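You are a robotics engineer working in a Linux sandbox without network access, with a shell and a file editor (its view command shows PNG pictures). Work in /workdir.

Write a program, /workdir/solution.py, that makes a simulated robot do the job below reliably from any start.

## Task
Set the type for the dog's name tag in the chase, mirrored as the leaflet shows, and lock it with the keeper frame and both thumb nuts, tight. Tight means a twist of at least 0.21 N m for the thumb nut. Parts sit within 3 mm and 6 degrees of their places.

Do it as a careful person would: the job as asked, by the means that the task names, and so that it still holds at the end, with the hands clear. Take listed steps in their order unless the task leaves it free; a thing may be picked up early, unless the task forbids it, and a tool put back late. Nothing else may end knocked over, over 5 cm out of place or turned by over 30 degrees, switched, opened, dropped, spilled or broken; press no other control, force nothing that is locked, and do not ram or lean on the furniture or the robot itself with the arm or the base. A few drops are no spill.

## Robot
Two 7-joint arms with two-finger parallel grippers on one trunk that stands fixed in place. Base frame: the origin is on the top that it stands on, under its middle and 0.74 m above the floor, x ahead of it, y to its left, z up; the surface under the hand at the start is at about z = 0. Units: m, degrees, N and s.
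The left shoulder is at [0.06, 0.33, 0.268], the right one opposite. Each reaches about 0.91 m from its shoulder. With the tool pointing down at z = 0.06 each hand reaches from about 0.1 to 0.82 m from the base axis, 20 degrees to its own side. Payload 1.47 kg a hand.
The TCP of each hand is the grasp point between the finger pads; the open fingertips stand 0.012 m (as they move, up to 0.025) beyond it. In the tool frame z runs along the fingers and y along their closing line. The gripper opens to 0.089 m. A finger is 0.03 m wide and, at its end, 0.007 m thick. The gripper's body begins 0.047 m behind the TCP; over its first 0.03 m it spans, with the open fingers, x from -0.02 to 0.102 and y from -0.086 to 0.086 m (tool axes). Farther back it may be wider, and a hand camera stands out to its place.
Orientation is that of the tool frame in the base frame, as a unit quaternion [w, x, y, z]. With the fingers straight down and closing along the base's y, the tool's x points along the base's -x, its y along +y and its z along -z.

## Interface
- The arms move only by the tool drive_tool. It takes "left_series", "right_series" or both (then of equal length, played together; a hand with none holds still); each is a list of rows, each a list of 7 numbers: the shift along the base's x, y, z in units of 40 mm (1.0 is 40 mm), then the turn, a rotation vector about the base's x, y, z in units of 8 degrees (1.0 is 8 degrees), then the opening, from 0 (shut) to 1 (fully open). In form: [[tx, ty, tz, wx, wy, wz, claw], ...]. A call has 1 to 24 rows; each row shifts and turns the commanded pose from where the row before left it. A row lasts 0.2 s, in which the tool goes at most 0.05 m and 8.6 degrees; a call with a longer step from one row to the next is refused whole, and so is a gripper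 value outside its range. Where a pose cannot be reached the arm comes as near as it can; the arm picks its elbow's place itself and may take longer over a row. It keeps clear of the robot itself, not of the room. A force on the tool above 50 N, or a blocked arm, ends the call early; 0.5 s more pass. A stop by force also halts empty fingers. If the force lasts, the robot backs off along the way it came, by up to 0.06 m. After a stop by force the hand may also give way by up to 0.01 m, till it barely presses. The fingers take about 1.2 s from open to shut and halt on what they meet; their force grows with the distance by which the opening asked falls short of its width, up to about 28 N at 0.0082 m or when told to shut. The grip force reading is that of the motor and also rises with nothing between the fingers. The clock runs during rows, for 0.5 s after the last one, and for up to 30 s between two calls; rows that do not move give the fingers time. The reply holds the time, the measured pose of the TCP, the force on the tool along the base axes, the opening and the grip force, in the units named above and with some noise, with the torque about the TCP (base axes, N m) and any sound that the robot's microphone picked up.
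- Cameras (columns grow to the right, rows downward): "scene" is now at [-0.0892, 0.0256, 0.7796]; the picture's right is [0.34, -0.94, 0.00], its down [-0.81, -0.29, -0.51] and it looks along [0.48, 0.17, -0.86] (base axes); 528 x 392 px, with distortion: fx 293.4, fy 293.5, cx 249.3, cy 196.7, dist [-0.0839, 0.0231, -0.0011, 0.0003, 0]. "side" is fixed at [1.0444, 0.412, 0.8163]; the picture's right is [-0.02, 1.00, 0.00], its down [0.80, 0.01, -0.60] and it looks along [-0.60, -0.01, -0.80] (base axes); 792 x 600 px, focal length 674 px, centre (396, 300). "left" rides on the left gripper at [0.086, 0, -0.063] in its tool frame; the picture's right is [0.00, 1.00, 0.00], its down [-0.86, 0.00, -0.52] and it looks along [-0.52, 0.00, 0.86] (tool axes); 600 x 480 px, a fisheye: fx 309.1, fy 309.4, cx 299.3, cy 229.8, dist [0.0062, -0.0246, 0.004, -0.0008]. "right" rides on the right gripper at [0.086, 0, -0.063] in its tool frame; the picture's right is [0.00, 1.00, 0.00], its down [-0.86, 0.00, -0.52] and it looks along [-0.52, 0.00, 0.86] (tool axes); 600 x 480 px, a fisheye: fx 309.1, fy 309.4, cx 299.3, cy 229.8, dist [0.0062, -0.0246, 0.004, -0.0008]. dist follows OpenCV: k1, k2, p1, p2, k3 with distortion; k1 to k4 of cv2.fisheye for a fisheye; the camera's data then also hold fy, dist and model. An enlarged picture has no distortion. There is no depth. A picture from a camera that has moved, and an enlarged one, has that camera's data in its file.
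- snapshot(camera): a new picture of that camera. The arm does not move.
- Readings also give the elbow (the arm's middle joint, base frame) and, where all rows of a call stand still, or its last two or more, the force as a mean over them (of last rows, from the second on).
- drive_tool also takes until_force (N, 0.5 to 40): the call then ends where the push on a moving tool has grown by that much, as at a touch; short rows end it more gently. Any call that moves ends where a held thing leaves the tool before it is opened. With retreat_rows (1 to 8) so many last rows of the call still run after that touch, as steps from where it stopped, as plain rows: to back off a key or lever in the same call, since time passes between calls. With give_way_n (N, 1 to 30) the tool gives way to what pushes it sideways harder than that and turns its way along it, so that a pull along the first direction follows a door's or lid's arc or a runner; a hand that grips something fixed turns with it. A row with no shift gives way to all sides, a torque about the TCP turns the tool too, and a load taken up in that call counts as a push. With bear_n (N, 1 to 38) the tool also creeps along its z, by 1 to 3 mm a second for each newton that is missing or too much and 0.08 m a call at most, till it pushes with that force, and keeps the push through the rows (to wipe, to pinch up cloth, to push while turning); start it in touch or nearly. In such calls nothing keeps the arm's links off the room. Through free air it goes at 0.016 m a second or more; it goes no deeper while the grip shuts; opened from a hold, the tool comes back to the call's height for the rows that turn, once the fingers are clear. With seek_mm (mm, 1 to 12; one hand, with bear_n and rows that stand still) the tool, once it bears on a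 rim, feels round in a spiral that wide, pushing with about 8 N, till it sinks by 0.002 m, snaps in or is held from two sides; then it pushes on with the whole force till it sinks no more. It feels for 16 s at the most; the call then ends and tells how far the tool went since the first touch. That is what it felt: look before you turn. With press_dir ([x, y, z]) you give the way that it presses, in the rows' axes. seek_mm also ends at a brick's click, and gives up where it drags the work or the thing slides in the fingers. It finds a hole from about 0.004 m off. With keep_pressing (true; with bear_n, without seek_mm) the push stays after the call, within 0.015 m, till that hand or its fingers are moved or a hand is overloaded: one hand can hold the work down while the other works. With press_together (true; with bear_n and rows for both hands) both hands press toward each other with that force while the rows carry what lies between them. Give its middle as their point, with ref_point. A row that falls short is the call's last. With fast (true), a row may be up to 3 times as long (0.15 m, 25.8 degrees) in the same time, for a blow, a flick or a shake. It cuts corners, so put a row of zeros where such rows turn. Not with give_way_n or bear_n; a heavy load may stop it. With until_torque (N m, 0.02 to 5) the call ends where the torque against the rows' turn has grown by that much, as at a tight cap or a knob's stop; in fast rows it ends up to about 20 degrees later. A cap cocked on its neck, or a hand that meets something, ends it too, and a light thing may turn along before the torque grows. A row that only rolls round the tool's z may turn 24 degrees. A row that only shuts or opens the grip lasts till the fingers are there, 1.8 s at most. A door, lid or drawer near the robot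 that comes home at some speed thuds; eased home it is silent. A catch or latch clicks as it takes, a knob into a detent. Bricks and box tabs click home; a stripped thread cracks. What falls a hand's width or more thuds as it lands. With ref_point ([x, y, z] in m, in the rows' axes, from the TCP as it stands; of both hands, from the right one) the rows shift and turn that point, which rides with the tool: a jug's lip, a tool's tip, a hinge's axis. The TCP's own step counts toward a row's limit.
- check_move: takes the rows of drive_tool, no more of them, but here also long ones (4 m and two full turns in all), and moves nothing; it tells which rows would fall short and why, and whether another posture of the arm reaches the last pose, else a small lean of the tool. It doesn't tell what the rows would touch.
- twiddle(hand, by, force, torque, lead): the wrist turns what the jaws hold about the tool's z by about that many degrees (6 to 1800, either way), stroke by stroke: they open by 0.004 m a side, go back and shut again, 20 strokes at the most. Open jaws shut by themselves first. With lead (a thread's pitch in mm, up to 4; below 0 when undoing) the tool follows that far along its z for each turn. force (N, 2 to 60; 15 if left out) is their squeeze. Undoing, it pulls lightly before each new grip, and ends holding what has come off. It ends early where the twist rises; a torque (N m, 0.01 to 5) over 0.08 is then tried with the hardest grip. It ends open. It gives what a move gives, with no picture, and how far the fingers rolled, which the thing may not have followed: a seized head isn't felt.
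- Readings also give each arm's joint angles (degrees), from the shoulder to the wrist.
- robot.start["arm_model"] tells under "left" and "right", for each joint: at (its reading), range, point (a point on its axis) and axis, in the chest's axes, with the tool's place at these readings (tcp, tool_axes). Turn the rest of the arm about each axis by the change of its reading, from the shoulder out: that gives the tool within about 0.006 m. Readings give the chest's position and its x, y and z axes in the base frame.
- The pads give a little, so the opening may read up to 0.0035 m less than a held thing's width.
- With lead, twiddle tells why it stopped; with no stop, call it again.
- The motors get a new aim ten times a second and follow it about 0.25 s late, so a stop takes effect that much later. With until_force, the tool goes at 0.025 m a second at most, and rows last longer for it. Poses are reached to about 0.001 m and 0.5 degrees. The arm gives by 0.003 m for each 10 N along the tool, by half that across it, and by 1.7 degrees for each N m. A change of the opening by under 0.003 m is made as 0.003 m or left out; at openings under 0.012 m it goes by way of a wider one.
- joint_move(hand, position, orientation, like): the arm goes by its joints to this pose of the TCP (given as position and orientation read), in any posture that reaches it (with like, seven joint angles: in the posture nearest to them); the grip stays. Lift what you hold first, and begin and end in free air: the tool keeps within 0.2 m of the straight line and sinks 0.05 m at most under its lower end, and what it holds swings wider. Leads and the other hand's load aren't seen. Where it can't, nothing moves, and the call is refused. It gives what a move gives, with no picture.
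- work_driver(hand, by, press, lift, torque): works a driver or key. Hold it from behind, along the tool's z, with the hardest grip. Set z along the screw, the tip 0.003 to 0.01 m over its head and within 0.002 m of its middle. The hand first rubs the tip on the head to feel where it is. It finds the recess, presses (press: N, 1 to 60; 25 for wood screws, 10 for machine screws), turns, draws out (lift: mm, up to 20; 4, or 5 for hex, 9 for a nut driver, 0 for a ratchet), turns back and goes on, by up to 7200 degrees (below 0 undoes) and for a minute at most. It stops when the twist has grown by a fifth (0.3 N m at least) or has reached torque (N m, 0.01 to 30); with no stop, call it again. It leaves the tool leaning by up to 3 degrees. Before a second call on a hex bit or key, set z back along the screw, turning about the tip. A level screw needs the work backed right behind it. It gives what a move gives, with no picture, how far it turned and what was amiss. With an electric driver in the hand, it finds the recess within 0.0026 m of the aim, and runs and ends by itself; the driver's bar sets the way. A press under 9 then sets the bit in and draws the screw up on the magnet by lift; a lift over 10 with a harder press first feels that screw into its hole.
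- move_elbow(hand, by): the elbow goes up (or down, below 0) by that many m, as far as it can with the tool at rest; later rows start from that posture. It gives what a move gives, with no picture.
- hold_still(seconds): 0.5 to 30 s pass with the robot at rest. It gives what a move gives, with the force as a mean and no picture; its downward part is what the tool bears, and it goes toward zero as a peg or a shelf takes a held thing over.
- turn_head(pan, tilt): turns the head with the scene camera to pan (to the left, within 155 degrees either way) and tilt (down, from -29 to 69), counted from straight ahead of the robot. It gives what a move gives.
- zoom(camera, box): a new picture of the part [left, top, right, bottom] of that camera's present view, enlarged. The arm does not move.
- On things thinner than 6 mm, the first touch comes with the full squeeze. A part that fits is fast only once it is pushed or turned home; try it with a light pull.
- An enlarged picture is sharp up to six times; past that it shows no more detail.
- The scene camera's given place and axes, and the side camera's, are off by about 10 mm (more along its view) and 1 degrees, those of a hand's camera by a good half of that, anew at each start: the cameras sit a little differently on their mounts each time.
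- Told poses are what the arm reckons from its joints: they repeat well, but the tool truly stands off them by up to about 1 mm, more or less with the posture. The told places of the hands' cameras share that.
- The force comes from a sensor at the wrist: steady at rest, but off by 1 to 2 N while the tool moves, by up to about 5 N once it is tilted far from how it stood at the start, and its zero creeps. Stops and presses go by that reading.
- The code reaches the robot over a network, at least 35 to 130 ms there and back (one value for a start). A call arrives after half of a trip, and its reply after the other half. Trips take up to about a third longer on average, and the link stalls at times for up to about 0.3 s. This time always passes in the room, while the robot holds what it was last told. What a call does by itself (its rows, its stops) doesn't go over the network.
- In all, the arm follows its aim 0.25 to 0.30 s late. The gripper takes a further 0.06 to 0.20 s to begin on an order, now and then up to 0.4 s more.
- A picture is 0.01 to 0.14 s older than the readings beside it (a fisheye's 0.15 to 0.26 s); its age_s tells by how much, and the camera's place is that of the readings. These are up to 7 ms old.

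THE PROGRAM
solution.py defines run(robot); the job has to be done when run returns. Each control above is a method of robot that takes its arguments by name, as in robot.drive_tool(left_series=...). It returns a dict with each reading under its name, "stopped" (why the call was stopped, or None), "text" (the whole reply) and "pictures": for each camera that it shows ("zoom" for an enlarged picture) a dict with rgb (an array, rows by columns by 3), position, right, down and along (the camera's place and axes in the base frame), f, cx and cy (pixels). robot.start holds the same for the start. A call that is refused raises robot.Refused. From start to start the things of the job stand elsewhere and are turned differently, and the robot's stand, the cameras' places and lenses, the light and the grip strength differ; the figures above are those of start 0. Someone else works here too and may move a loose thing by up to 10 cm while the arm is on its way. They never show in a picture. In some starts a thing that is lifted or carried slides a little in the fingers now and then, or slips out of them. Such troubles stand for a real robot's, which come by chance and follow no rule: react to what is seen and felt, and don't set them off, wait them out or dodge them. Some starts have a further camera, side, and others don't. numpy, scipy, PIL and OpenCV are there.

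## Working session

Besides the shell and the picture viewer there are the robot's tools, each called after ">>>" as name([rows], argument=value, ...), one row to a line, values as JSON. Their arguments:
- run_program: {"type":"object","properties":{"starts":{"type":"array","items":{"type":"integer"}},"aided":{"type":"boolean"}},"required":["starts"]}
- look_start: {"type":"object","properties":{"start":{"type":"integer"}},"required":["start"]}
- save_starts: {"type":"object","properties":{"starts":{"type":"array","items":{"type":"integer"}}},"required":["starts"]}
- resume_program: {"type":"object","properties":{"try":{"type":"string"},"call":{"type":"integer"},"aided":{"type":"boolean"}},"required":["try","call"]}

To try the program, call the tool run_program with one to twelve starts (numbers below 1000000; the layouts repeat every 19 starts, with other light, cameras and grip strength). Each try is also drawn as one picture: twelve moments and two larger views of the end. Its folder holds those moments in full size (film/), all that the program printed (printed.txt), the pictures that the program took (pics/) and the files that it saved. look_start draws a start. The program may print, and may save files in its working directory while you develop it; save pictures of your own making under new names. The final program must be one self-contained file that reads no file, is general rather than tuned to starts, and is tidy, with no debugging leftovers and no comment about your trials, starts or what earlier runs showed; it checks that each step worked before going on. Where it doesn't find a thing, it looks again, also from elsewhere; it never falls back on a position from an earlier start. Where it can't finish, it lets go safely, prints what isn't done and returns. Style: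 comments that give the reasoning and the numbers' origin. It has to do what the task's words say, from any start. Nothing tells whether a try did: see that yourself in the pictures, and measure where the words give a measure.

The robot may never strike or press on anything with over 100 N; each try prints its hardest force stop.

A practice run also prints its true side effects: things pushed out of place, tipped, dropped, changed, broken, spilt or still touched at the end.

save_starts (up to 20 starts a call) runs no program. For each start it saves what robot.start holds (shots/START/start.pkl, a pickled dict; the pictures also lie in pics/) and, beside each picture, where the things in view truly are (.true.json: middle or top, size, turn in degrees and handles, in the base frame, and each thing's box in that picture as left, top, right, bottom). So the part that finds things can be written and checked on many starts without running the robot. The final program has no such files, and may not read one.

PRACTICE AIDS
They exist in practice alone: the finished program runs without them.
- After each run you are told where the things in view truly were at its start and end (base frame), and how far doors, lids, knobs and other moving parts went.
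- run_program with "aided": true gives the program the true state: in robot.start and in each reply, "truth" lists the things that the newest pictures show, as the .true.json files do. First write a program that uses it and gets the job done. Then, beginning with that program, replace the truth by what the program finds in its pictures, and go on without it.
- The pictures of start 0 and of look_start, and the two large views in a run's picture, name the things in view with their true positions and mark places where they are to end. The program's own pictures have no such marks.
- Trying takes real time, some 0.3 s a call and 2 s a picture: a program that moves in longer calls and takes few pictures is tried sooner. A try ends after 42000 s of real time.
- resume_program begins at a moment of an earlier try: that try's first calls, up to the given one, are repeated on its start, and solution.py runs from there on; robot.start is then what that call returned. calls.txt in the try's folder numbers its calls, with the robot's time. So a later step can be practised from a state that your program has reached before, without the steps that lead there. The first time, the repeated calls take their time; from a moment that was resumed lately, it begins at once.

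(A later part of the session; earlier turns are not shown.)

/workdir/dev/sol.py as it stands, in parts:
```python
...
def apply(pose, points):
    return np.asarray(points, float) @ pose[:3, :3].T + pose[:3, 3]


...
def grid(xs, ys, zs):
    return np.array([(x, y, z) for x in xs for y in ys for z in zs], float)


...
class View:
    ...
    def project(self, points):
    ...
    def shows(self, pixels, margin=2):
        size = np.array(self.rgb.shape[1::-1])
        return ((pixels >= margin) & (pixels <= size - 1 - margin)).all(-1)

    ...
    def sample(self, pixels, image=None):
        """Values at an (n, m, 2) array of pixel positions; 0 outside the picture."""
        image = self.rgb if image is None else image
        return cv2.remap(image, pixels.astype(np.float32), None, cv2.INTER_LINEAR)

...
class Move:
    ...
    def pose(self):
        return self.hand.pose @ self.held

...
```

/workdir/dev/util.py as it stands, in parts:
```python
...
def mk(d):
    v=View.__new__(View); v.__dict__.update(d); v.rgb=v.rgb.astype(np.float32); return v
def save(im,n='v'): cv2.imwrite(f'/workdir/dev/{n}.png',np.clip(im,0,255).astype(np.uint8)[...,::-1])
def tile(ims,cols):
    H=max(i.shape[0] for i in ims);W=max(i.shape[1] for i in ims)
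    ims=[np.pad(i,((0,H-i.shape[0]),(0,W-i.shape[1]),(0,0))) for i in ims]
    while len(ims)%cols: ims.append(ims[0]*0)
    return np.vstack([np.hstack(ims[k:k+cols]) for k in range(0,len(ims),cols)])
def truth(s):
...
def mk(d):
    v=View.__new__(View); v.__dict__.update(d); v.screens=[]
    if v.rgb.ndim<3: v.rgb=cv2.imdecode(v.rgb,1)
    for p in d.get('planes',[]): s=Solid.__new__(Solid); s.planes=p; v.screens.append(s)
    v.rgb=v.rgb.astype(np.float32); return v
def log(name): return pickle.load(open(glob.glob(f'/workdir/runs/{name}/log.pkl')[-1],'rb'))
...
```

```bash
cd /workdir && cat src/b_arm.py; cat dev/ed.py; grep -v "^\S* \S* \S* *\(tracked\|chase\|stroke\|stud\)" runs/045_start57/say.txt | grep -n -i "paw\|TROUBLE\|STOP\|SOUND" | head -60
```

```text
# ---------------------------------------------------------------- arms and hands

FULL_OPENING = 88.8
CAMERA_MOUNT = np.array([[0, -0.8554, -0.5180, 86], [1, 0, 0, 0],
                         [0, -0.5180, 0.8554, -63], [0, 0, 0, 1]])  # as given, in the tool frame
# What the fit to the fingers' rounded outlines lacks, measured against the level chase and by touch.
OUTLINE_BIAS = shift(0.5, 0, 16.7) @ turn(y=0.6) @ shift(z=-15)


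def tip_reach(opening):
    """How far the fingertips stand beyond the TCP. They swing on 55 mm links, which
    gives the stated 12 mm when open and 25 mm at most."""
    return np.sqrt(55 ** 2 - (opening / 2 - 8.9) ** 2) - 30.0


def finger_edges(opening, side):
    """Outline of one finger in the tool frame, as measured in its camera's pictures:
    the pad's end and far edge, the plate's outer edge and its near corner.
    Also gives each point's way out of the finger."""
    model = lines(((-10, 0, -0.5), (10, 0, -0.5), 14), ((-14.8, 0, -34), (-14.8, 0, -6), 20),
                  ((15.58, 6.93, -11), (15.58, 6.93, -5), 8), ((15.37, 2.8, -1.35), (15.37, 5.6, -1.35), 8))
    model[:, 1:3] += opening / 2 - 0.08, 0.982 * tip_reach(opening) - 1.6
    outward = np.array([[0, -1, 0]] * 34 + [[0, 1, 0]] * 8 + [[0.7, 0, 0.7]] * 8)
    return model * [1, side, 1, 1, side, 1], outward * [1, side, 1]


class Kinematics:
    """The arm's model from robot.start. Postures keep joint 3 at zero, so the elbow stays
    above the line from shoulder to wrist and each pose has just one posture."""

    def __init__(self, start, side):
        model = start['arm_model'][side]
        chest = shift(*np.array(start['chest position']) * 1000)
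        chest[:3, :3] = np.array(start['chest axes']).T
        self.at, self.range = np.array(model['at']), np.array(model['range'])
        self.points = apply(chest, np.array(model['point']) * 1000)
        self.axes = np.array(model['axis']) @ chest[:3, :3].T
        self.axes /= np.linalg.norm(self.axes, axis=1, keepdims=True)
        tool = shift(*np.array(model['tcp']) * 1000)
        tool[:3, :3] = np.array(model['tool_axes']).T
        self.tool = chest @ tool
        self.shoulder = self.points[0]
        self.roll_sense = np.sign(self.axes[6] @ self.tool[:3, 2])  # the two arms count it oppositely

    def forward(self, joints):
        """The tool's pose, and a point on each joint's axis and that axis."""
        rot, offset = np.eye(3), np.zeros(3)
        points, axes = np.empty((7, 3)), np.empty((7, 3))
        for i, angle in enumerate(np.radians(joints - self.at)):
            points[i], axes[i] = rot @ self.points[i] + offset, rot @ self.axes[i]
            rot = rot @ cv2.Rodrigues(self.axes[i] * angle)[0]
            offset = points[i] - rot @ self.points[i]
        moved = shift(*offset)
        moved[:3, :3] = rot
        return moved @ self.tool, points, axes

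    def solve(self, pose):
        """The posture for a pose, or None if it lacks room to the joints' ends, to the
        stretched elbow (joint 4 near 23) or to the straight wrist (joint 6 near 0)."""
        wrist = apply(pose, [0, 0, -247]) - self.shoulder
        if np.linalg.norm(wrist) > 730:
            return None
        heading = np.degrees(np.arctan2(wrist[1], wrist[0])) * np.sign(self.axes[0, 2])
        joints, used = np.array([heading, 0, 0, 110, 0, 70, 0]), [0, 1, 3, 4, 5]
        for _ in range(30):
            tool, points, axes = self.forward(joints)
            miss = np.r_[pose[:3, 3] - tool[:3, 3], 200 * (pose[:3, 2] - tool[:3, 2])]
            if np.linalg.norm(miss) < 0.5:
                break
            jacobian = np.c_[np.cross(axes, tool[:3, 3] - points), 200 * np.cross(axes, tool[:3, 2])][used]
            step = np.degrees(np.linalg.solve(jacobian @ jacobian.T + 20 * np.eye(5), jacobian @ miss))
            joints[used] += step * min(1, 25 / np.abs(step).max())
        else:
            return None
        joints[6] = step_between(tool, pose)[1] @ axes[6]
        inside = (joints > self.range[:, 0] + 4).all() and (joints < self.range[:, 1] - 4).all()
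        return joints if inside and joints[3] > 36 and joints[5] > 10 else None


class Hand:
    """One arm with its gripper and its camera."""

    def __init__(self, robot, side):
        self.robot, self.side = robot, side
        self.kinematics = Kinematics(robot.start, side)
        self.opening_asked = FULL_OPENING
        self.read(robot.start)
        self.lens = View(robot.snapshot(camera=side)['pictures'][side])
        self.mount = CAMERA_MOUNT

    def read(self, reply):
        w, x, y, z = reply[self.side + '_orientation']
        self.pose = shift(*np.array(reply[self.side + '_position']) * 1000)
        self.pose[:3, :3] = Rotation.from_quat([x, y, z, w]).as_matrix()
        self.joints = np.array(reply[self.side + '_joint angles'], float)
        self.opening = reply[self.side + '_grip_width'] * 1000
        self.force = np.array(reply.get(self.side + '_mean force', reply[self.side + '_ft_force']))
        self.torque = np.array(reply[self.side + '_torque'])
        self.stopped = reply['stopped']
        return reply

    @property
    def wound(self):
        """How far joint 7 is turned clockwise, as seen from behind the tool."""
        return self.joints[6] * self.kinematics.roll_sense

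    def rows(self, start, end, speed=150.0, spin=35.0):
        """Rows of 0.2 s for a straight move at these speeds (mm and degrees a second)."""
        move, rot = step_between(start, end)
        count = int(max(np.linalg.norm(move) / speed, np.linalg.norm(rot) / spin) / 0.2) + 1
        row = [*(move / count / 40), *(rot / count / 8), self.opening_asked / FULL_OPENING]
        return [[float(v) for v in row]] * count

    def drive(self, rows, **options):
        for i in range(0, len(rows), 24):
            self.read(self.robot.drive_tool(**{self.side + '_series': rows[i:i + 24]}, **options))
            if self.stopped:
                break

    def rest(self, count=2):
        self.drive(self.rows(self.pose, self.pose) * count)

    def grip(self, opening):
        if opening != self.opening_asked:
            self.opening_asked = opening
            self.rest()

    def move(self, *poses, speed=150.0, **options):
        """Straight lines through these poses. True unless the robot stopped on the way.
        Two still rows let the arm, which lags by 0.3 s, settle before it is read."""
        rows = [row for a, b in zip((self.pose, *poses), poses) for row in self.rows(a, b, speed)]
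        self.drive(rows + self.rows(self.pose, self.pose) * 2, **options)
        return not self.stopped

    def roll(self, angle, spin=115.0, sink=0.0, **options):
        """Turn the upright tool clockwise, as seen from above. The first row stands still,
        so a new opening is reached before the turn begins."""
        count = int(abs(angle) / spin / 0.2) + 1
        axis, still = self.pose[:3, 2] / count, self.rows(self.pose, self.pose)
        row = [*(axis * sink / 40), *(axis * angle / 8), self.opening_asked / FULL_OPENING]
        self.drive(still + [[float(v) for v in row]] * count + still * 2, **options)

    def can_move(self, *poses):
        """Whether the robot, by its own model of itself, can go through these poses."""
        rows = [self.rows(a, b, 1e5, 1e5)[0] for a, b in zip((self.pose, *poses), poses)]
        return 'fall short' not in self.robot.check_move(**{self.side + '_series': rows})['text']

    def swing(self, joints, pose=None):
        """Go to a posture by the joints."""
        pose = self.kinematics.forward(joints)[0] if pose is None else pose
        x, y, z, w = Rotation.from_matrix(pose[:3, :3]).as_quat().tolist()
        self.read(self.robot.joint_move(hand=self.side, position=(pose[:3, 3] / 1000).tolist(),
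                                        orientation=[w, x, y, z], like=joints.tolist()))

    def look(self, points=None, pad=4):
        """An enlarged picture of these points, or the whole fisheye picture. The camera's
        told place wanders by 1 mm against the tool's, so it is taken from the tool's."""
        if points is None:
            view = View(self.robot.snapshot(camera=self.side)['pictures'][self.side])
        else:
            self.lens.pose = self.pose @ self.mount
            box = self.lens.box_round(points, pad)
            if box is None:
                raise Trouble('the hand camera cannot see the place')
            view = View(self.robot.zoom(camera=self.side, box=box)['pictures']['zoom'])
        view.pose = self.pose @ self.mount
        return view

    def calibrate(self):
        """Find where the camera really sits (up to 12 mm off) from the fingers' outlines at
        two openings. Whatever it sees is then known relative to the fingers themselves."""
        self.mount, sightings, matches = CAMERA_MOUNT, [], []
        for opening, groups in ((FULL_OPENING, [(-1,), (1,)]), (30, [(-1, 1)])):
            self.grip(opening)
            for sides in groups:
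                fingers = [finger_edges(self.opening, side) for side in sides]
                view = self.look(apply(self.pose, np.vstack([m[:, :3] for m, _ in fingers])), pad=32)
                view.pose = CAMERA_MOUNT
                for model, outward in fingers:
                    sightings.append((view, model))
                    matches.append(self.match_outline(view, model[:, :3], outward))

        def misses(d):
            return np.concatenate([(view.project(model[:, :3] + d) - pixels).ravel()
                                   for (view, model), pixels in zip(sightings, matches)])

        rough = shift(*least_squares(misses, np.zeros(3), loss='soft_l1', f_scale=5).x)
        fingers, share = fit_edges(sightings, rough, [10, 10, 10, 1, 1, 1], [3, 1.5, 0.6, 0.3])
        self.mount = OUTLINE_BIAS @ inverse(fingers) @ CAMERA_MOUNT
        return share

    @staticmethod
    def match_outline(view, points, outward):
        """Slide a finger's outline over the picture to where it has black inside only."""
        value = view.rgb.max(2).astype(float)
        black, light = np.percentile(value, [15, 70])
        dark = cv2.GaussianBlur(np.clip(1.5 - 2 * (value - black) / (light - black + 1), 0, 1), (0, 0), 3)
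        slides = grid(range(-180, 181, 3), range(-180, 181, 3), [0])[:, None, :2]
        inner, outer = (view.sample(view.project(points + k * outward) + slides, dark) for k in (-1, 1))
        seen = view.shows(view.project(points + outward) + slides)
        return view.project(points) + slides[((inner - outer) * seen).sum(1).argmax()]

import os
os.chdir('/workdir')
def sub(f, a, b, n=1):
    s=open(f).read(); assert s.count(a)>=1,(f,a); open(f,'w').write(s.replace(a,b) if n==0 else s.replace(a,b,n))
def cut(f, a, b, new):
    s=open(f).read(); i=s.index(a); j=s.index(b,i) if b else len(s); open(f,'w').write(s[:i]+new+s[j:])
A='src/a_core.py'; R='src/b_arm.py'; D='src/d_plan.py'; B='src/e_bench.py'; T='src/f_task.py'; F='src/e_fallen.py'; V='src/c_vision.py'
1:[120 61s L1] (513.4 88.0 0.0 -138.0) [('keeper', '(228.4 -79.5 12.0 40.3)', 1.0), ('nut', '(518.7 222.0 0.0 0.0)', 0.98), ('bone', '(504.0 362.6 0.0 -150.0)', 0.98), ('nut', '(102.7 72.7 0.0 0.0)', 0.97), ('T', '(647.4 394.8 0.0 -132.0)', 0.97), ('E', '(528.7 321.2 0.0 -18.0)', 0.96), ('paw', '(754.8 349.1 0.0 108.0)', 0.96), ('L', '(385.9 131.5 0.0 120.0)', 0.96), ('M', '(779.9 407.4 0.0 174.0)', 0.96), ('A', '(565.9 559.8 0.0 36.0)', 0.95), ('P', '(699.6 573.6 0.0 66.0)', 0.94)]
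6:[133 86s L5]   STOP drive_tool stopped in row 6 (left hand): the held thing left the tool; the commanded pose is now the measured one
7:[133 86s L5]   TROUBLE stopped in row 6 (left hand): the held thing left the tool; the commanded pose is now the measured one
61:[346 371s L88] paw left [ 6.1   0.   38.57  0.   -0.   -1.   21.7 ] 29 True (323.7 207.1 12.4 -135.0) [0. 0. 1.]
64:[353 383s L90]   SOUND joint_move thud
65:[353 383s L90]   STOP joint_move stopped (left hand): the held thing left the tool; the commanded pose is now the measured one
66:[353 383s L90]   TROUBLE stopped (left hand): the held thing left the tool; the commanded pose is now the measured one
93:[402 484s L111] paw left [ -3.7  -19.83  17.8    0.37   0.93   0.    35.6 ] 119 False (267.5 319.0 12.8 -75.0) [0.97 0.26 0.  ]
95:[405 491s L111]   STOP drive_tool stopped in row 3 (left hand): the held thing left the tool; the commanded pose is now the measured one
96:[405 491s L111]   TROUBLE stopped in row 3 (left hand): the held thing left the tool; the commanded pose is now the measured one
115:[442 564s L126] paw left [ -7.17 -20.42  17.8    0.5    0.87  -0.    35.6 ] 128 False (267.5 319.0 12.8 -75.0) [0.97 0.26 0.  ]
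117:[445 571s L126]   STOP drive_tool stopped in row 3 (left hand): the held thing left the tool; the commanded pose is now the measured one
118:[445 571s L126]   TROUBLE stopped in row 3 (left hand): the held thing left the tool; the commanded pose is now the measured one
137:[483 646s L141] paw left [ 3.7  19.83 17.8  -0.37 -0.93  0.   35.6 ] 119 False (267.5 319.0 12.9 105.0) [ 0.97  0.26 -0.  ]
139:[486 653s L141]   STOP drive_tool stopped in row 3 (left hand): the held thing left the tool; the commanded pose is now the measured one
140:[486 653s L141]   TROUBLE stopped in row 3 (left hand): the held thing left the tool; the commanded pose is now the measured one
159:[524 726s L156] paw left [ -1.25 -20.14  17.8    0.26   0.97  -0.    35.6 ] 120 False (297.2 336.2 12.8 135.0) [-0.71 -0.71  0.  ]
161:[527 733s L156]   TROUBLE the paw did not come up with the fingers
182:[583 824s L181] paw left [ 7.   -0.   38.57  0.    0.   -1.   21.7 ] 31 False (284.6 323.6 0.0 -45.0) [0. 0. 1.]
187:[602 861s L185] paw right [ 6.1  -0.   38.57  0.    0.   -1.   21.7 ] 29 True (323.7 207.1 12.4 -135.0) [0. 0. 1.]
191:[622 886s L194]   set paw (0.6 -0.3 0.0 -0.0) 1.0
```

```bash
cd /workdir && grep -n -A130 "346 371s" runs/045_start57/say.txt | grep -v "ways\|votes" | cut -c1-220 | head -110; sed -n '400,410p' runs/045_start57/calls.txt | cut -c1-260
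```

```text
98:[346 371s L88] paw left [ 6.1   0.   38.57  0.   -0.   -1.   21.7 ] 29 True (323.7 207.1 12.4 -135.0) [0. 0. 1.]
99-[348 375s L89]   at grasp (753.2 350.6 0.0 110.2) (753.2 350.7 0.3 110.7) 1.0
100-[351 378s L90]   gripped 22.0 (0.7 0.0 -0.3 0.1) 0.98
101-[353 383s L90]   SOUND joint_move thud
102-[353 383s L90]   STOP joint_move stopped (left hand): the held thing left the tool; the commanded pose is now the measured one
103-[353 383s L90]   TROUBLE stopped (left hand): the held thing left the tool; the commanded pose is now the measured one
104-[353 383s L90] ADV 6  
105-[354 385s L90]   recover 0.0 (662.7 264.6 154.1 37.1)
107-[376 413s L99]   on its foot 0.65 False
109-[376 413s L99]   suspect [773.77 288.34   6.  ] [785.97 306.28  14.47] [ 0.77  0.64 -0.03] [786.56 305.91  13.79] [ 0.76  0.64 -0.16] 191 0.17 0.32
111-[376 413s L99]   suspect [773.77 288.34   6.  ] [768.43 290.74  14.37] [-0.82 -0.57 -0.03] [766.56 290.98  14.24] [0.87 0.48 0.02] 117 0.1 0.3
113-[376 413s L99]   suspect [773.77 288.34   6.  ] [768.4  291.15  14.3 ] [-0.87 -0.5  -0.02] [767.04 291.36  14.25] [ 0.9   0.43 -0.02] 148 0.13 0.29
115-[390 450s L105]   on its foot 0.65 False
117-[390 450s L105]   suspect [799.03 326.23   6.  ] [809.22 337.35  11.17] [0.6  0.8  0.03] [808.5  336.74   9.34] [0.63 0.78 0.04] 491 0.47 0.43
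119-[390 450s L105]   suspect [799.03 326.23   6.  ] [808.5  337.53  11.74] [ 0.64  0.76 -0.07] [809.27 337.61  10.26] [ 0.62  0.78 -0.08] 498 0.47 0.38
121-[390 450s L105]   suspect [799.03 326.23   6.  ] [808.52 336.84  11.52] [ 0.63  0.78 -0.04] [808.72 336.9   10.87] [-0.63 -0.77 -0.05] 404 0.41 0.37
122-[390 450s L105] ADV 6  doubt
123-[393 472s L106]   set bone (-0.6 0.3 -0.0 -0.2) 1.0
124-[394 472s L107]   set E (-0.7 0.3 -0.0 0.1) 1.0
125-[395 472s L108]   set L (-0.9 0.3 -0.0 0.1) 1.0
126-[396 472s L109]   set P (-1.0 0.2 0.0 0.1) 1.0
127-[397 472s L110]   set A (-1.1 -0.1 0.0 0.4) 1.0
128-[398 472s L111]   set M (-1.3 -0.2 -0.0 0.5) 1.0
129-[398 472s L111] ADV 6  
130-[402 484s L111] paw left [ -3.7  -19.83  17.8    0.37   0.93   0.    35.6 ] 119 False (267.5 319.0 12.8 -75.0) [0.97 0.26 0.  ]
131-[404 490s L111]   gripped 0.0 35.6
132-[405 491s L111]   STOP drive_tool stopped in row 3 (left hand): the held thing left the tool; the commanded pose is now the measured one
133-[405 491s L111]   TROUBLE stopped in row 3 (left hand): the held thing left the tool; the commanded pose is now the measured one
134-[405 491s L111] ADV 6  
135-[406 493s L111]   recover 0.0 (802.3 340.5 53.9 140.3)
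137-[430 530s L120]   on its foot 0.65 False
139-[430 530s L120]   suspect [825.03 353.01   6.  ] [822.05 351.86  10.57] [ 0.63  0.77 -0.01] [821.43 351.12  10.15] [ 0.6   0.8  -0.01] 535 0.49 0.43
141-[430 530s L120]   suspect [825.03 353.01   6.  ] [818.44 347.4   10.91] [ 0.61  0.79 -0.01] [818.73 347.61   9.15] [0.64 0.77 0.07] 518 0.48 0.38
143-[430 530s L120]   suspect [825.03 353.01   6.  ] [823.64 354.14  10.43] [0.59 0.81 0.  ] [823.4  353.35   8.77] [ 0.63  0.77 -0.03] 543 0.51 0.44
144-[430 530s L120] ADV 6  doubt
145-[433 550s L121]   set bone (-0.4 0.2 -0.0 0.0) 1.0
146-[434 550s L122]   set E (-0.5 0.2 0.0 -0.0) 1.0
147-[435 550s L123]   set L (-0.7 0.3 0.0 0.1) 1.0
148-[436 550s L124]   set P (-0.8 0.2 0.0 0.0) 1.0
149-[437 550s L125]   set A (-0.9 -0.2 0.0 0.3) 1.0
150-[438 550s L126]   set M (-1.0 -0.3 -0.0 0.5) 1.0
151-[438 550s L126] ADV 6  
152-[442 564s L126] paw left [ -7.17 -20.42  17.8    0.5    0.87  -0.    35.6 ] 128 False (267.5 319.0 12.8 -75.0) [0.97 0.26 0.  ]
153-[444 570s L126]   gripped 0.0 35.6
154-[445 571s L126]   STOP drive_tool stopped in row 3 (left hand): the held thing left the tool; the commanded pose is now the measured one
155-[445 571s L126]   TROUBLE stopped in row 3 (left hand): the held thing left the tool; the commanded pose is now the measured one
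156-[445 571s L126] ADV 6  
157-[446 573s L126]   recover 0.0 (813.5 362.3 57.7 -38.2)
159-[471 614s L135]   on its foot 0.65 False
161-[471 614s L135]   suspect [812.48 338.14   6.  ] [809.43 337.12  10.69] [0.62 0.79 0.  ] [808.36 335.59   9.22] [ 0.63  0.78 -0.04] 553 0.51 0.4
163-[471 614s L135]   suspect [812.48 338.14   6.  ] [808.78 336.79  10.98] [ 0.64  0.76 -0.01] [808.12 335.31   9.4 ] [ 0.63  0.78 -0.04] 548 0.5 0.41
165-[471 614s L135]   suspect [812.48 338.14   6.  ] [808.85 337.2   11.12] [ 0.6   0.8  -0.01] [808.34 335.57   9.28] [ 0.63  0.78 -0.04] 551 0.51 0.4
166-[471 614s L135] ADV 6  doubt
167-[474 634s L136]   set bone (-0.2 0.4 -0.0 -0.1) 1.0
168-[475 634s L137]   set E (-0.4 0.4 0.0 0.1) 1.0
169-[476 634s L138]   set L (-0.4 0.5 0.0 0.2) 1.0
170-[477 634s L139]   set P (-0.6 0.4 0.0 0.1) 1.0
171-[478 634s L140]   set A (-0.7 0.1 0.0 0.4) 1.0
172-[479 634s L141]   set M (-0.7 -0.0 -0.0 0.6) 1.0
173-[479 634s L141] ADV 6  
174-[483 646s L141] paw left [ 3.7  19.83 17.8  -0.37 -0.93  0.   35.6 ] 119 False (267.5 319.0 12.9 105.0) [ 0.97  0.26 -0.  ]
175-[485 652s L141]   gripped 0.0 35.6
176-[486 653s L141]   STOP drive_tool stopped in row 3 (left hand): the held thing left the tool; the commanded pose is now the measured one
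177-[486 653s L141]   TROUBLE stopped in row 3 (left hand): the held thing left the tool; the commanded pose is now the measured one
178-[486 653s L141] ADV 6  
179-[487 655s L141]   recover 0.0 (803.1 341.4 57.3 141.8)
181-[512 693s L150]   on its foot 0.65 False
183-[512 693s L150]   suspect [795.09 315.01   6.  ] [793.37 317.96  10.95] [ 0.62  0.78 -0.02] [792.65 316.24   8.95] [ 0.63  0.78 -0.04] 531 0.49 0.41
185-[512 693s L150]   suspect [795.09 315.01   6.  ] [792.86 316.61  10.55] [ 0.59  0.81 -0.  ] [792.63 316.23   8.87] [ 0.63  0.78 -0.04] 533 0.49 0.41
187-[512 693s L150]   suspect [795.09 315.01   6.  ] [791.62 316.11  11.37] [ 0.67  0.74 -0.06] [792.55 316.1    9.05] [ 0.62  0.78 -0.06] 536 0.49 0.4
188-[512 693s L150] ADV 6  doubt
189-[515 713s L151]   set bone (-0.5 0.3 -0.0 -0.2) 1.0
190-[516 713s L152]   set E (-0.6 0.3 0.0 0.0) 1.0
191-[517 713s L153]   set L (-0.6 0.3 0.0 0.2) 1.0
192-[518 713s L154]   set P (-0.9 0.2 0.0 0.0) 1.0
193-[519 713s L155]   set A (-1.0 -0.1 0.0 0.3) 1.0
194-[520 713s L156]   set M (-1.1 -0.2 -0.0 0.4) 1.0
195-[520 713s L156] ADV 6  
196-[524 726s L156] paw left [ -1.25 -20.14  17.8    0.26   0.97  -0.    35.6 ] 120 False (297.2 336.2 12.8 135.0) [-0.71 -0.71  0.  ]
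197-[526 731s L156]   gripped 0.0 35.6
198-[527 733s L156]   TROUBLE the paw did not come up with the fingers
199-[527 733s L156] ADV 6  
200-[528 735s L156]   recover 0.0 (787.3 324.2 91.5 -38.7)
202-[551 770s L165]   on its foot 0.65 False
204-[551 770s L165]   suspect [790.14 307.97   6.  ] [782.08 301.64  14.41] [-0.58 -0.82 -0.04] [783.44 300.93  13.73] [-0.56 -0.82 -0.11] 267 0.25 0.34
206-[551 770s L165]   suspect [790.14 307.97   6.  ] [781.52 302.21  10.6 ] [-0.62 -0.78 -0.01] [780.83 301.2   10.24] [-0.65 -0.76 -0.04] 314 0.28 0.36
208-[551 770s L165]   suspect [790.14 307.97   6.  ] [781.8  301.68  14.55] [ 0.77  0.64 -0.05] [783.04 300.99  14.39] [-0.79 -0.62  0.05] 247 0.23 0.27
210-[564 804s L171]   on its foot 0.98 (680.4 270.1 0.0 49.5)
211-[564 804s L171] ADV 6  doubt
212-[567 809s L172]   set bone (-0.4 0.4 -0.0 -0.2) 1.0
213-[568 809s L173]   set E (-0.5 0.4 0.0 0.1) 1.0
214-[569 809s L174]   set L (-0.5 0.4 0.0 0.2) 1.0
215-[570 809s L175]   set P (-0.7 0.4 0.0 0.1) 1.0
216-[571 809s L176]   set A (-0.8 0.0 0.0 0.4) 1.0
217-[572 809s L177]   set M (-0.9 -0.1 -0.0 0.6) 1.0
218-[572 809s L177] ADV 6  
219-[583 824s L181] paw left [ 7.   -0.   38.57  0.    0.   -1.   21.7 ] 31 False (284.6 323.6 0.0 -45.0) [0. 0. 1.]
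220-[585 830s L182]   at grasp (680.3 270.2 0.0 49.5) (680.0 269.9 0.8 49.6) 1.0
221-[588 833s L183]   gripped 22.0 (-0.1 -0.0 0.4 0.0) 1.0
222-[593 847s L183]   down True [ 0.81 -0.36  0.67] [0.2 0.2 0.3]
223-[595 850s L183] ADV 6  
224-[602 861s L185] paw right [ 6.1  -0.   38.57  0.    0.   -1.   21.7 ] 29 True (323.7 207.1 12.4 -135.0) [0. 0. 1.]
225-[604 865s L186]   at grasp (285.6 323.5 0.0 -44.6) (285.2 323.7 1.2 -44.5) 1.0
226-[607 868s L187]   gripped 22.0 (0.1 0.1 0.5 0.2) 1.0
227-[611 874s L188]   tracked [-0.   -0.03 -0.15  0.   -0.   -0.24] 0.84
228-[612 874s L189]   chase (362.1 246.6 22.4 -135.0)
400 483.1 s joint_move
401 484.2 s drive_tool
402 484.3 s check_move
403 488.1 s drive_tool
404 489.7 s drive_tool
405 490.8 s drive_tool
406 492.7 s drive_tool
407 494.4 s drive_tool
408 495.8 s joint_move
409 496.9 s drive_tool
410 499.3 s drive_tool
```

```bash
cd /workdir/dev && python3 -c "
from util import *
L=log('045_start57')
print([(i,L[i][0]) for i in range(90,106)])
save(tile([cv2.resize(mk(L[i][1]).rgb,(400,320)) for i in (90,91,92,99,101,103,100,102,104)],3))
"; ls ../runs/045_start57; cat ../runs/045_start57/printed.txt | tail -30 | cut -c1-250
```

```text
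[(90, 'look/examine/find'), (91, 'look/examine/find'), (92, 'look/examine/find'), (93, 'look/examine/find'), (94, 'look/close_look/examine'), (95, 'look/examine/find'), (96, 'look/close_look/examine'), (97, 'look/examine/find'), (98, 'look/close_look/examine'), (99, 'look/examine/find'), (100, 'look/close_look/examine'), (101, 'look/examine/find'), (102, 'look/close_look/examine'), (103, 'look/examine/find'), (104, 'look/close_look/examine'), (105, 'look/close_look/sits')]
calls.txt
film
film.png
log.pkl
pics
printed.txt
say.txt
solution.py
state_120.pkl
state_133.pkl
state_157.pkl
state_189.pkl
state_215.pkl
state_241.pkl
state_267.pkl
state_293.pkl
state_310.pkl
state_339.pkl
state_353.pkl
state_390.pkl
state_398.pkl
state_405.pkl
state_430.pkl
state_438.pkl
state_445.pkl
state_471.pkl
state_479.pkl
state_486.pkl
state_512.pkl
state_520.pkl
state_527.pkl
state_564.pkl
state_572.pkl
state_595.pkl
state_622.pkl
state_648.pkl
state_719.pkl
state_744.pkl
bone: stopped in row 6 (left hand): the held thing left the tool; the commanded pose is now the measured one
paw: stopped (left hand): the held thing left the tool; the commanded pose is now the measured one
paw: stopped in row 3 (left hand): the held thing left the tool; the commanded pose is now the measured one
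paw: stopped in row 3 (left hand): the held thing left the tool; the commanded pose is now the measured one
paw: stopped in row 3 (left hand): the held thing left the tool; the commanded pose is now the measured one
paw: the paw did not come up with the fingers
DONE 10 []
real 1612
```

View /workdir/dev/v.png

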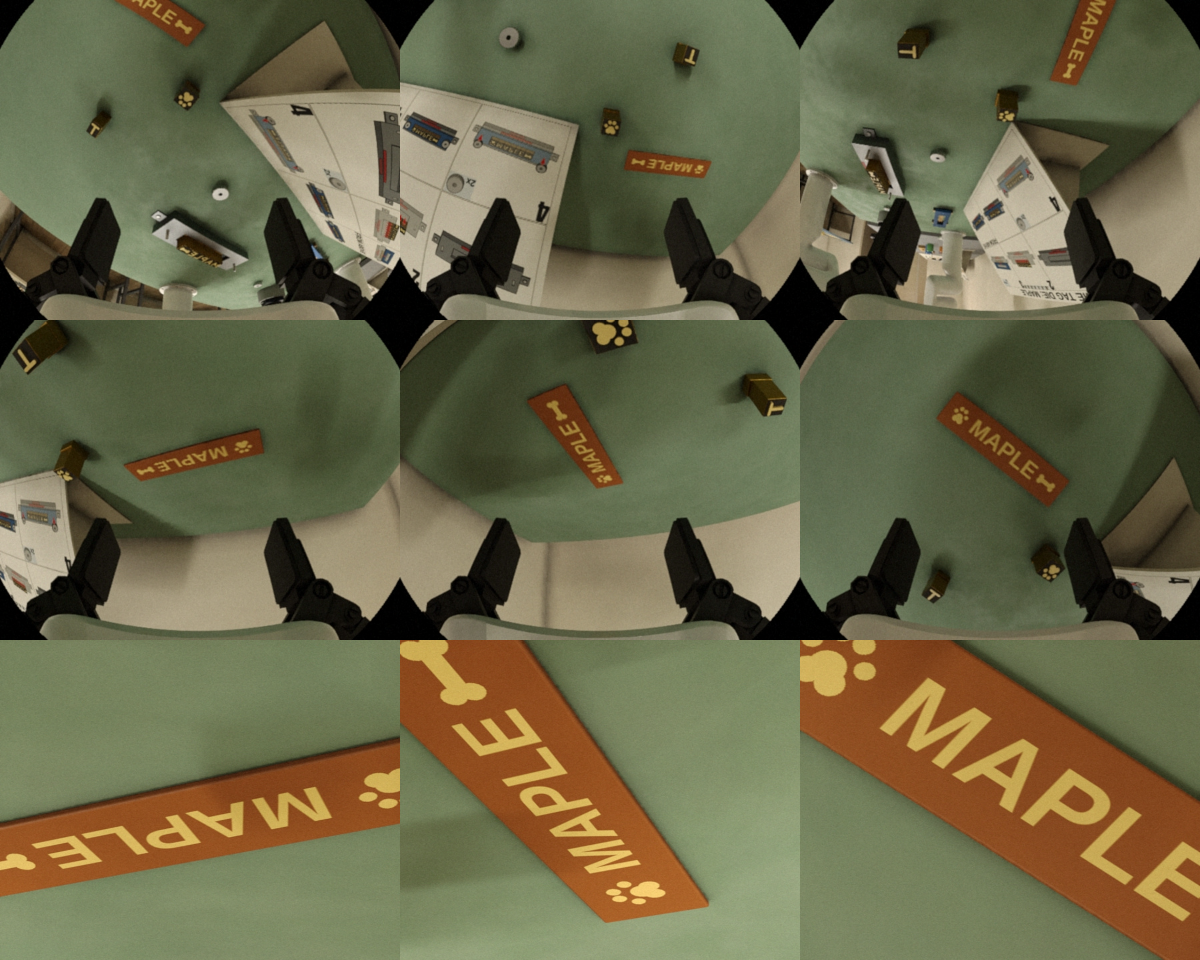

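```bash
cd /workdir/dev && cat > hue.py <<'E'
from util import *
def hues(v):
    smooth = np.log(cv2.GaussianBlur(v.rgb, (0, 0), 1.0) + 8)
    hue = smooth[..., ::2] - smooth[..., 1:2]
    g = -hue.max(2); hue -= np.median(hue[g >= np.percentile(g, 85)], axis=0); return hue
L=log('045_start57'); ims=[]
for i in (90,91,92,99,101,103):
    v=mk(L[i][1]); h=hues(v); m=v.masks
    ims.append(cv2.resize(np.dstack([m['brass']*255,np.clip(h[...,0],0,1)*255*(h[...,0]>.6),m['dark']*255]),(400,320)))
save(tile(ims,3))
# hue of the tag and of block sides in all logged runs' overviews
import os
for d in sorted(glob.glob('/workdir/runs/04[2-5]_start*')):
    try: L=log(os.path.basename(d))
    except Exception: continue
    out=[]
    for n,dd,*_ in L:
        if 'look_round' not in n or 'close' in n: continue
        v=mk(dd); h=hues(v); ok=v.rgb.max(2)>25
        m=((h[...,0]>.25)&(h[...,0]-h[...,1]>.4)&ok).astype(np.uint8); k,lab,st,_=cv2.connectedComponentsWithStats(cv2.erode(m,np.ones((3,3))))
        for j in range(1,k):
            if st[j,4]>150: out.append((round(float(np.percentile(h[...,0][lab==j],75)),2),round(float(np.median(h[...,1][lab==j])),2)))
    r=np.array(out); print(os.path.basename(d),np.histogram(r[:,0],np.arange(.3,1.21,.05))[0])
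E
python3 hue.py
```

```text
042_start41 [22 26  5  3  3  3  3  2  0  2  0  1  2  1  0  0  0  2]
042_start42 [37 15  1  4  2  4  1  1  3  0  0  1  0  1  1  1  0  0]
042_start43 [25 24  5  6  2  1  0  0  4  2  1  0  2  2  0  2  0  0]
042_start44 [15 15  3  3  0  0  1  1  2  2  1  0  0  0  0  1  0  1]
042_start45 [19 31  5  4  2  0  0  4  1  2  0  0  0  2  3  0  1  0]
042_start46 [20 18  7  4  1  0  0  2  0  1  0  0  0  1  1  0  0  0]
042_start47 [25 17  3  2  3  0  1  2  0  3  0  0  0  0  1  1  0  1]
042_start48 [106  50  26   2   6   1   4   0   1   4   1   0   7  35   1   6  23  20]
043_start48 [28 20  4  2  1  0  0  1  4  5  0  0  0  0  1  1  1  0]
043_start49 [31 20  6  4  1  2  1  1  3  3  1  0  0  1  2  0  0  0]
043_start50 [30 13  8  4  2  2  0  0  1  0  1  0  0  0  4  1  0  0]
043_start51 [20 12  8  3  1  0  1  1  1  3  3  0  1  0  0  0  0  0]
043_start52 [42 17  3  6  1  2  1  0  0  1  0  1  0  0  0  0  0  1]
043_start53 [20 17  6  3  4  0  1  0  1  3  0  0  0  2  0  0  0  1]
043_start54 [33 18  8  7  1  0  2  1  1  2  1  0  2  0  1  0  0  1]
043_start55 [27 14  4  5  0  0  1  0  2  1  0  0  0  0  2  0  0  0]
045_start56 [27 23  5  5  2  2  1  3  0  0  0  1  1  0  0  0  1  0]
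045_start57 [31 20  3  2  4  2  2  2  1  2  1  0  1  1  1  1  0  2]
045_start58 [30 21 17  4  2  0  0  4  0  2  0  0  2  1  0  1  4  1]
045_start59 [24 17  2  3  4  2  0  0  2  1  1  0  0  0  1  0  0  0]
045_start60 [29 16  3  3  2  3  2  0  0  2  0  0  2  0  0  0  0  3]
045_start61 [52 18  5  2  1  3  0  3  4  1  0  0  0  2  1  1  0  0]
045_start62 [28 20  7  8  2  1  1  0  0  6  0  0  0  0  1  1  1  0]
045_start63 [12  6  1  0  0  0  0  0  0  2  1  0  0  1  0  0  0  0]
045_start64 [32 21  7  0  2  0  3  1  2  1  0  0  0  2  1  0  0  1]
045_start65 [30 14  2  3  0  0  1  1  0  0  1  0  0  1  0  0  0  1]
045_start66 [29 14  2  3  1  0  0  2  0  5  0  0  0  1  0  0  0  0]
045_start67 [19 20  5  2  0  1  0  1  1  3  0  0  0  0  0  2  0  0]
```

View /workdir/dev/v.png

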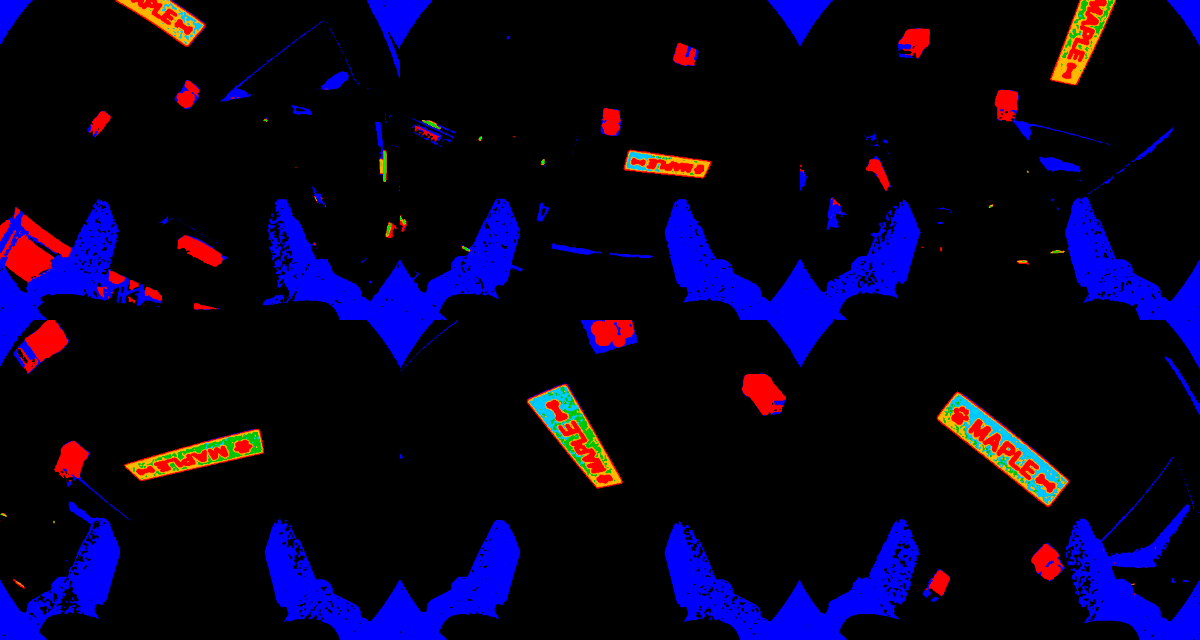

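```bash
cd /workdir/dev && cat > hue2.py <<'E'
from util import *
import os
def hues(v):
    smooth = np.log(cv2.GaussianBlur(v.rgb, (0, 0), 1.0) + 8)
    hue = smooth[..., ::2] - smooth[..., 1:2]
    g = -hue.max(2); hue -= np.median(hue[g >= np.percentile(g, 85)], axis=0); return hue
for d in sorted(glob.glob('/workdir/runs/04[2-5]_start*')):
    s=int(d.split('start')[1])
    try: L=log(os.path.basename(d))
    except Exception: continue
    T=truth(s); tags=[p for n,p in T if 'tag' in n]; res={}
    B=[];G=[]
    first=[(n,dd) for n,dd,*_ in L if 'look_round' in n and 'close' not in n]
    for n,dd in first:
        v=mk(dd); h=hues(v)
        for p in tags:
            pts=apply(p,grid(np.linspace(-45,45,20),[-10.5,10.5],[2])); px=v.project(pts)
            if v.shows(px,30).all() and np.linalg.norm(p[:3,3]-v.pose[:3,3])<400 and (p[:3,3]-v.pose[:3,3])@v.pose[:3,2]>50: G.append(np.median(v.sample(px[None],h[...,0])))
    for n,dd in first[:7]:
        v=mk(dd); h=hues(v); m=((h[...,0]>.15)&(h[...,0]-h[...,1]>.4)&(v.rgb.max(2)>15)).astype(np.uint8)
        k,lab,st,c=cv2.connectedComponentsWithStats(m)
        j=min((j for j in range(1,k) if st[j,4]>400),key=lambda j:np.hypot(*(c[j]-[300,240])),default=None)
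        if j: B.append(np.percentile(h[...,0][lab==j],95))
    print(os.path.basename(d),'tag',np.round(sorted(G),2),'block95',np.round(B,2))
E
python3 hue2.py; grep -n "masks\[" ../src/*.py | cut -c1-170
```

```text
042_start41 tag [] block95 [0.37 0.36 0.37 0.38 0.38 0.36 0.35]
042_start42 tag [0.64] block95 [0.36 0.34 0.34 0.34 0.33 0.34 0.33]
042_start43 tag [] block95 [0.48 0.31 0.41 0.35 0.32 0.37 0.37]
042_start44 tag [0.74] block95 [0.37 0.34 0.37 0.39 0.31 0.36 0.36]
042_start45 tag [] block95 [0.35 0.38 0.36 0.36 0.35 0.4  0.36]
042_start46 tag [0.78] block95 [0.33 0.33 0.38 0.35 0.34 0.35 0.32]
042_start47 tag [] block95 [0.36 0.37 0.36 0.35 0.44 0.36 0.36]
042_start48 tag [] block95 [0.43 0.33 0.37 0.34 0.34 0.34 0.39]
043_start48 tag [] block95 [0.44 0.37 0.39 0.34 0.34 0.35 0.37]
043_start49 tag [0.22] block95 [0.31 0.29 0.28 0.35 0.33 0.3  0.31]
043_start50 tag [0.42] block95 [0.38 0.33 0.36 0.33 0.32 0.34 0.32]
043_start51 tag [0.47 0.79] block95 [0.37 0.36 0.33 0.4  0.36 0.37 0.39]
043_start52 tag [0.17] block95 [0.33 0.32 0.44 0.3  0.32 0.3  0.33]
043_start53 tag [0.55] block95 [0.38 0.35 0.38 0.32 0.37 0.34 0.34]
043_start54 tag [] block95 [0.4  0.33 0.34 0.34 0.34 0.34 0.38]
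043_start55 tag [] block95 [0.35 0.4  0.34 0.36 0.34 0.35 0.45]
045_start56 tag [] block95 [0.34 0.34 0.34 0.34 0.39 0.34 0.41]
045_start57 tag [] block95 [0.37 0.4  0.35 0.36 0.38 0.35 0.34]
045_start58 tag [] block95 [0.39 0.33 0.39 0.33 0.38 0.34 0.34]
045_start59 tag [] block95 [0.36 0.47 0.34 0.36 0.45 0.34 0.33]
045_start60 tag [] block95 [0.36 0.34 0.37 0.36 0.35 0.35 0.35]
045_start61 tag [0.6  0.65 0.71] block95 [0.32 0.33 0.35 0.35 0.34 0.33 0.33]
045_start62 tag [] block95 [0.35 0.35 0.33 0.43 0.39 0.32 0.37]
045_start63 tag [0.7] block95 [0.39 0.35 0.34]
045_start64 tag [] block95 [0.37 0.39 0.35 0.37 0.34 0.41 0.35]
045_start65 tag [0.79] block95 [0.32 0.37 0.36 0.35 0.32 0.37 0.39]
045_start66 tag [] block95 [0.34 0.33 0.36 0.37 0.45 0.32 0.36]
045_start67 tag [] block95 [0.42 0.32 0.39 0.34 0.34 0.33 0.38]
../src/a_core.py:111:        masks['dark'] = plain & (light < np.median(light[greenness > np.median(greenness)]) - 0.55)
../src/a_core.py:112:        masks['grey'] = plain & ~masks['dark']
../src/c_vision.py:166:    brass = cv2.GaussianBlur(view.flat(plane @ shift(z=-14), half, 1.0, masks['brass']), (0, 0), 8)
../src/c_vision.py:170:        if share_in(view, masks['brass'], apply(near, circle(42, -10, 24)[:, :3])) > 0.45:
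../src/c_vision.py:190:        if (darkness < 0.6 and sum(share_in(view, masks[colour], disc) for colour in colours) < 0.3
../src/c_vision.py:191:                and share_in(view, masks['table'], around) > 0.45):
../src/c_vision.py:199:    for pose, length, width, _ in blobs(view.flat(plane, half, 1.0, view.masks['blue']), plane, 1.0, 4):
../src/c_vision.py:218:    for stripe, length, width, _ in blobs(view.flat(plane, half, 1.0, masks['red']), plane, 1.0):
../src/c_vision.py:222:                score = (1 - share_in(view, masks['table'] + masks['brass'], apply(pose, body))
../src/c_vision.py:223:                         + share_in(view, masks['table'], apply(pose, beyond)))
../src/c_vision.py:235:        table, grey = view.masks['table'], view.rgb.mean(2)
../src/e_bench.py:109:                and any(share_in(view, view.masks['table'], points) > 0.98 for view in self.overviews))
../src/e_bench.py:131:            if share_in(whole, whole.masks['table'], points) > 0.15:
../src/e_fallen.py:33:        colour = view.masks[COLOURS.get(name, 'brass')]
../src/e_fallen.py:38:                           for mask in (colour, view.masks['dark'], cv2.dilate(wide, np.ones((7, 7)))))
```

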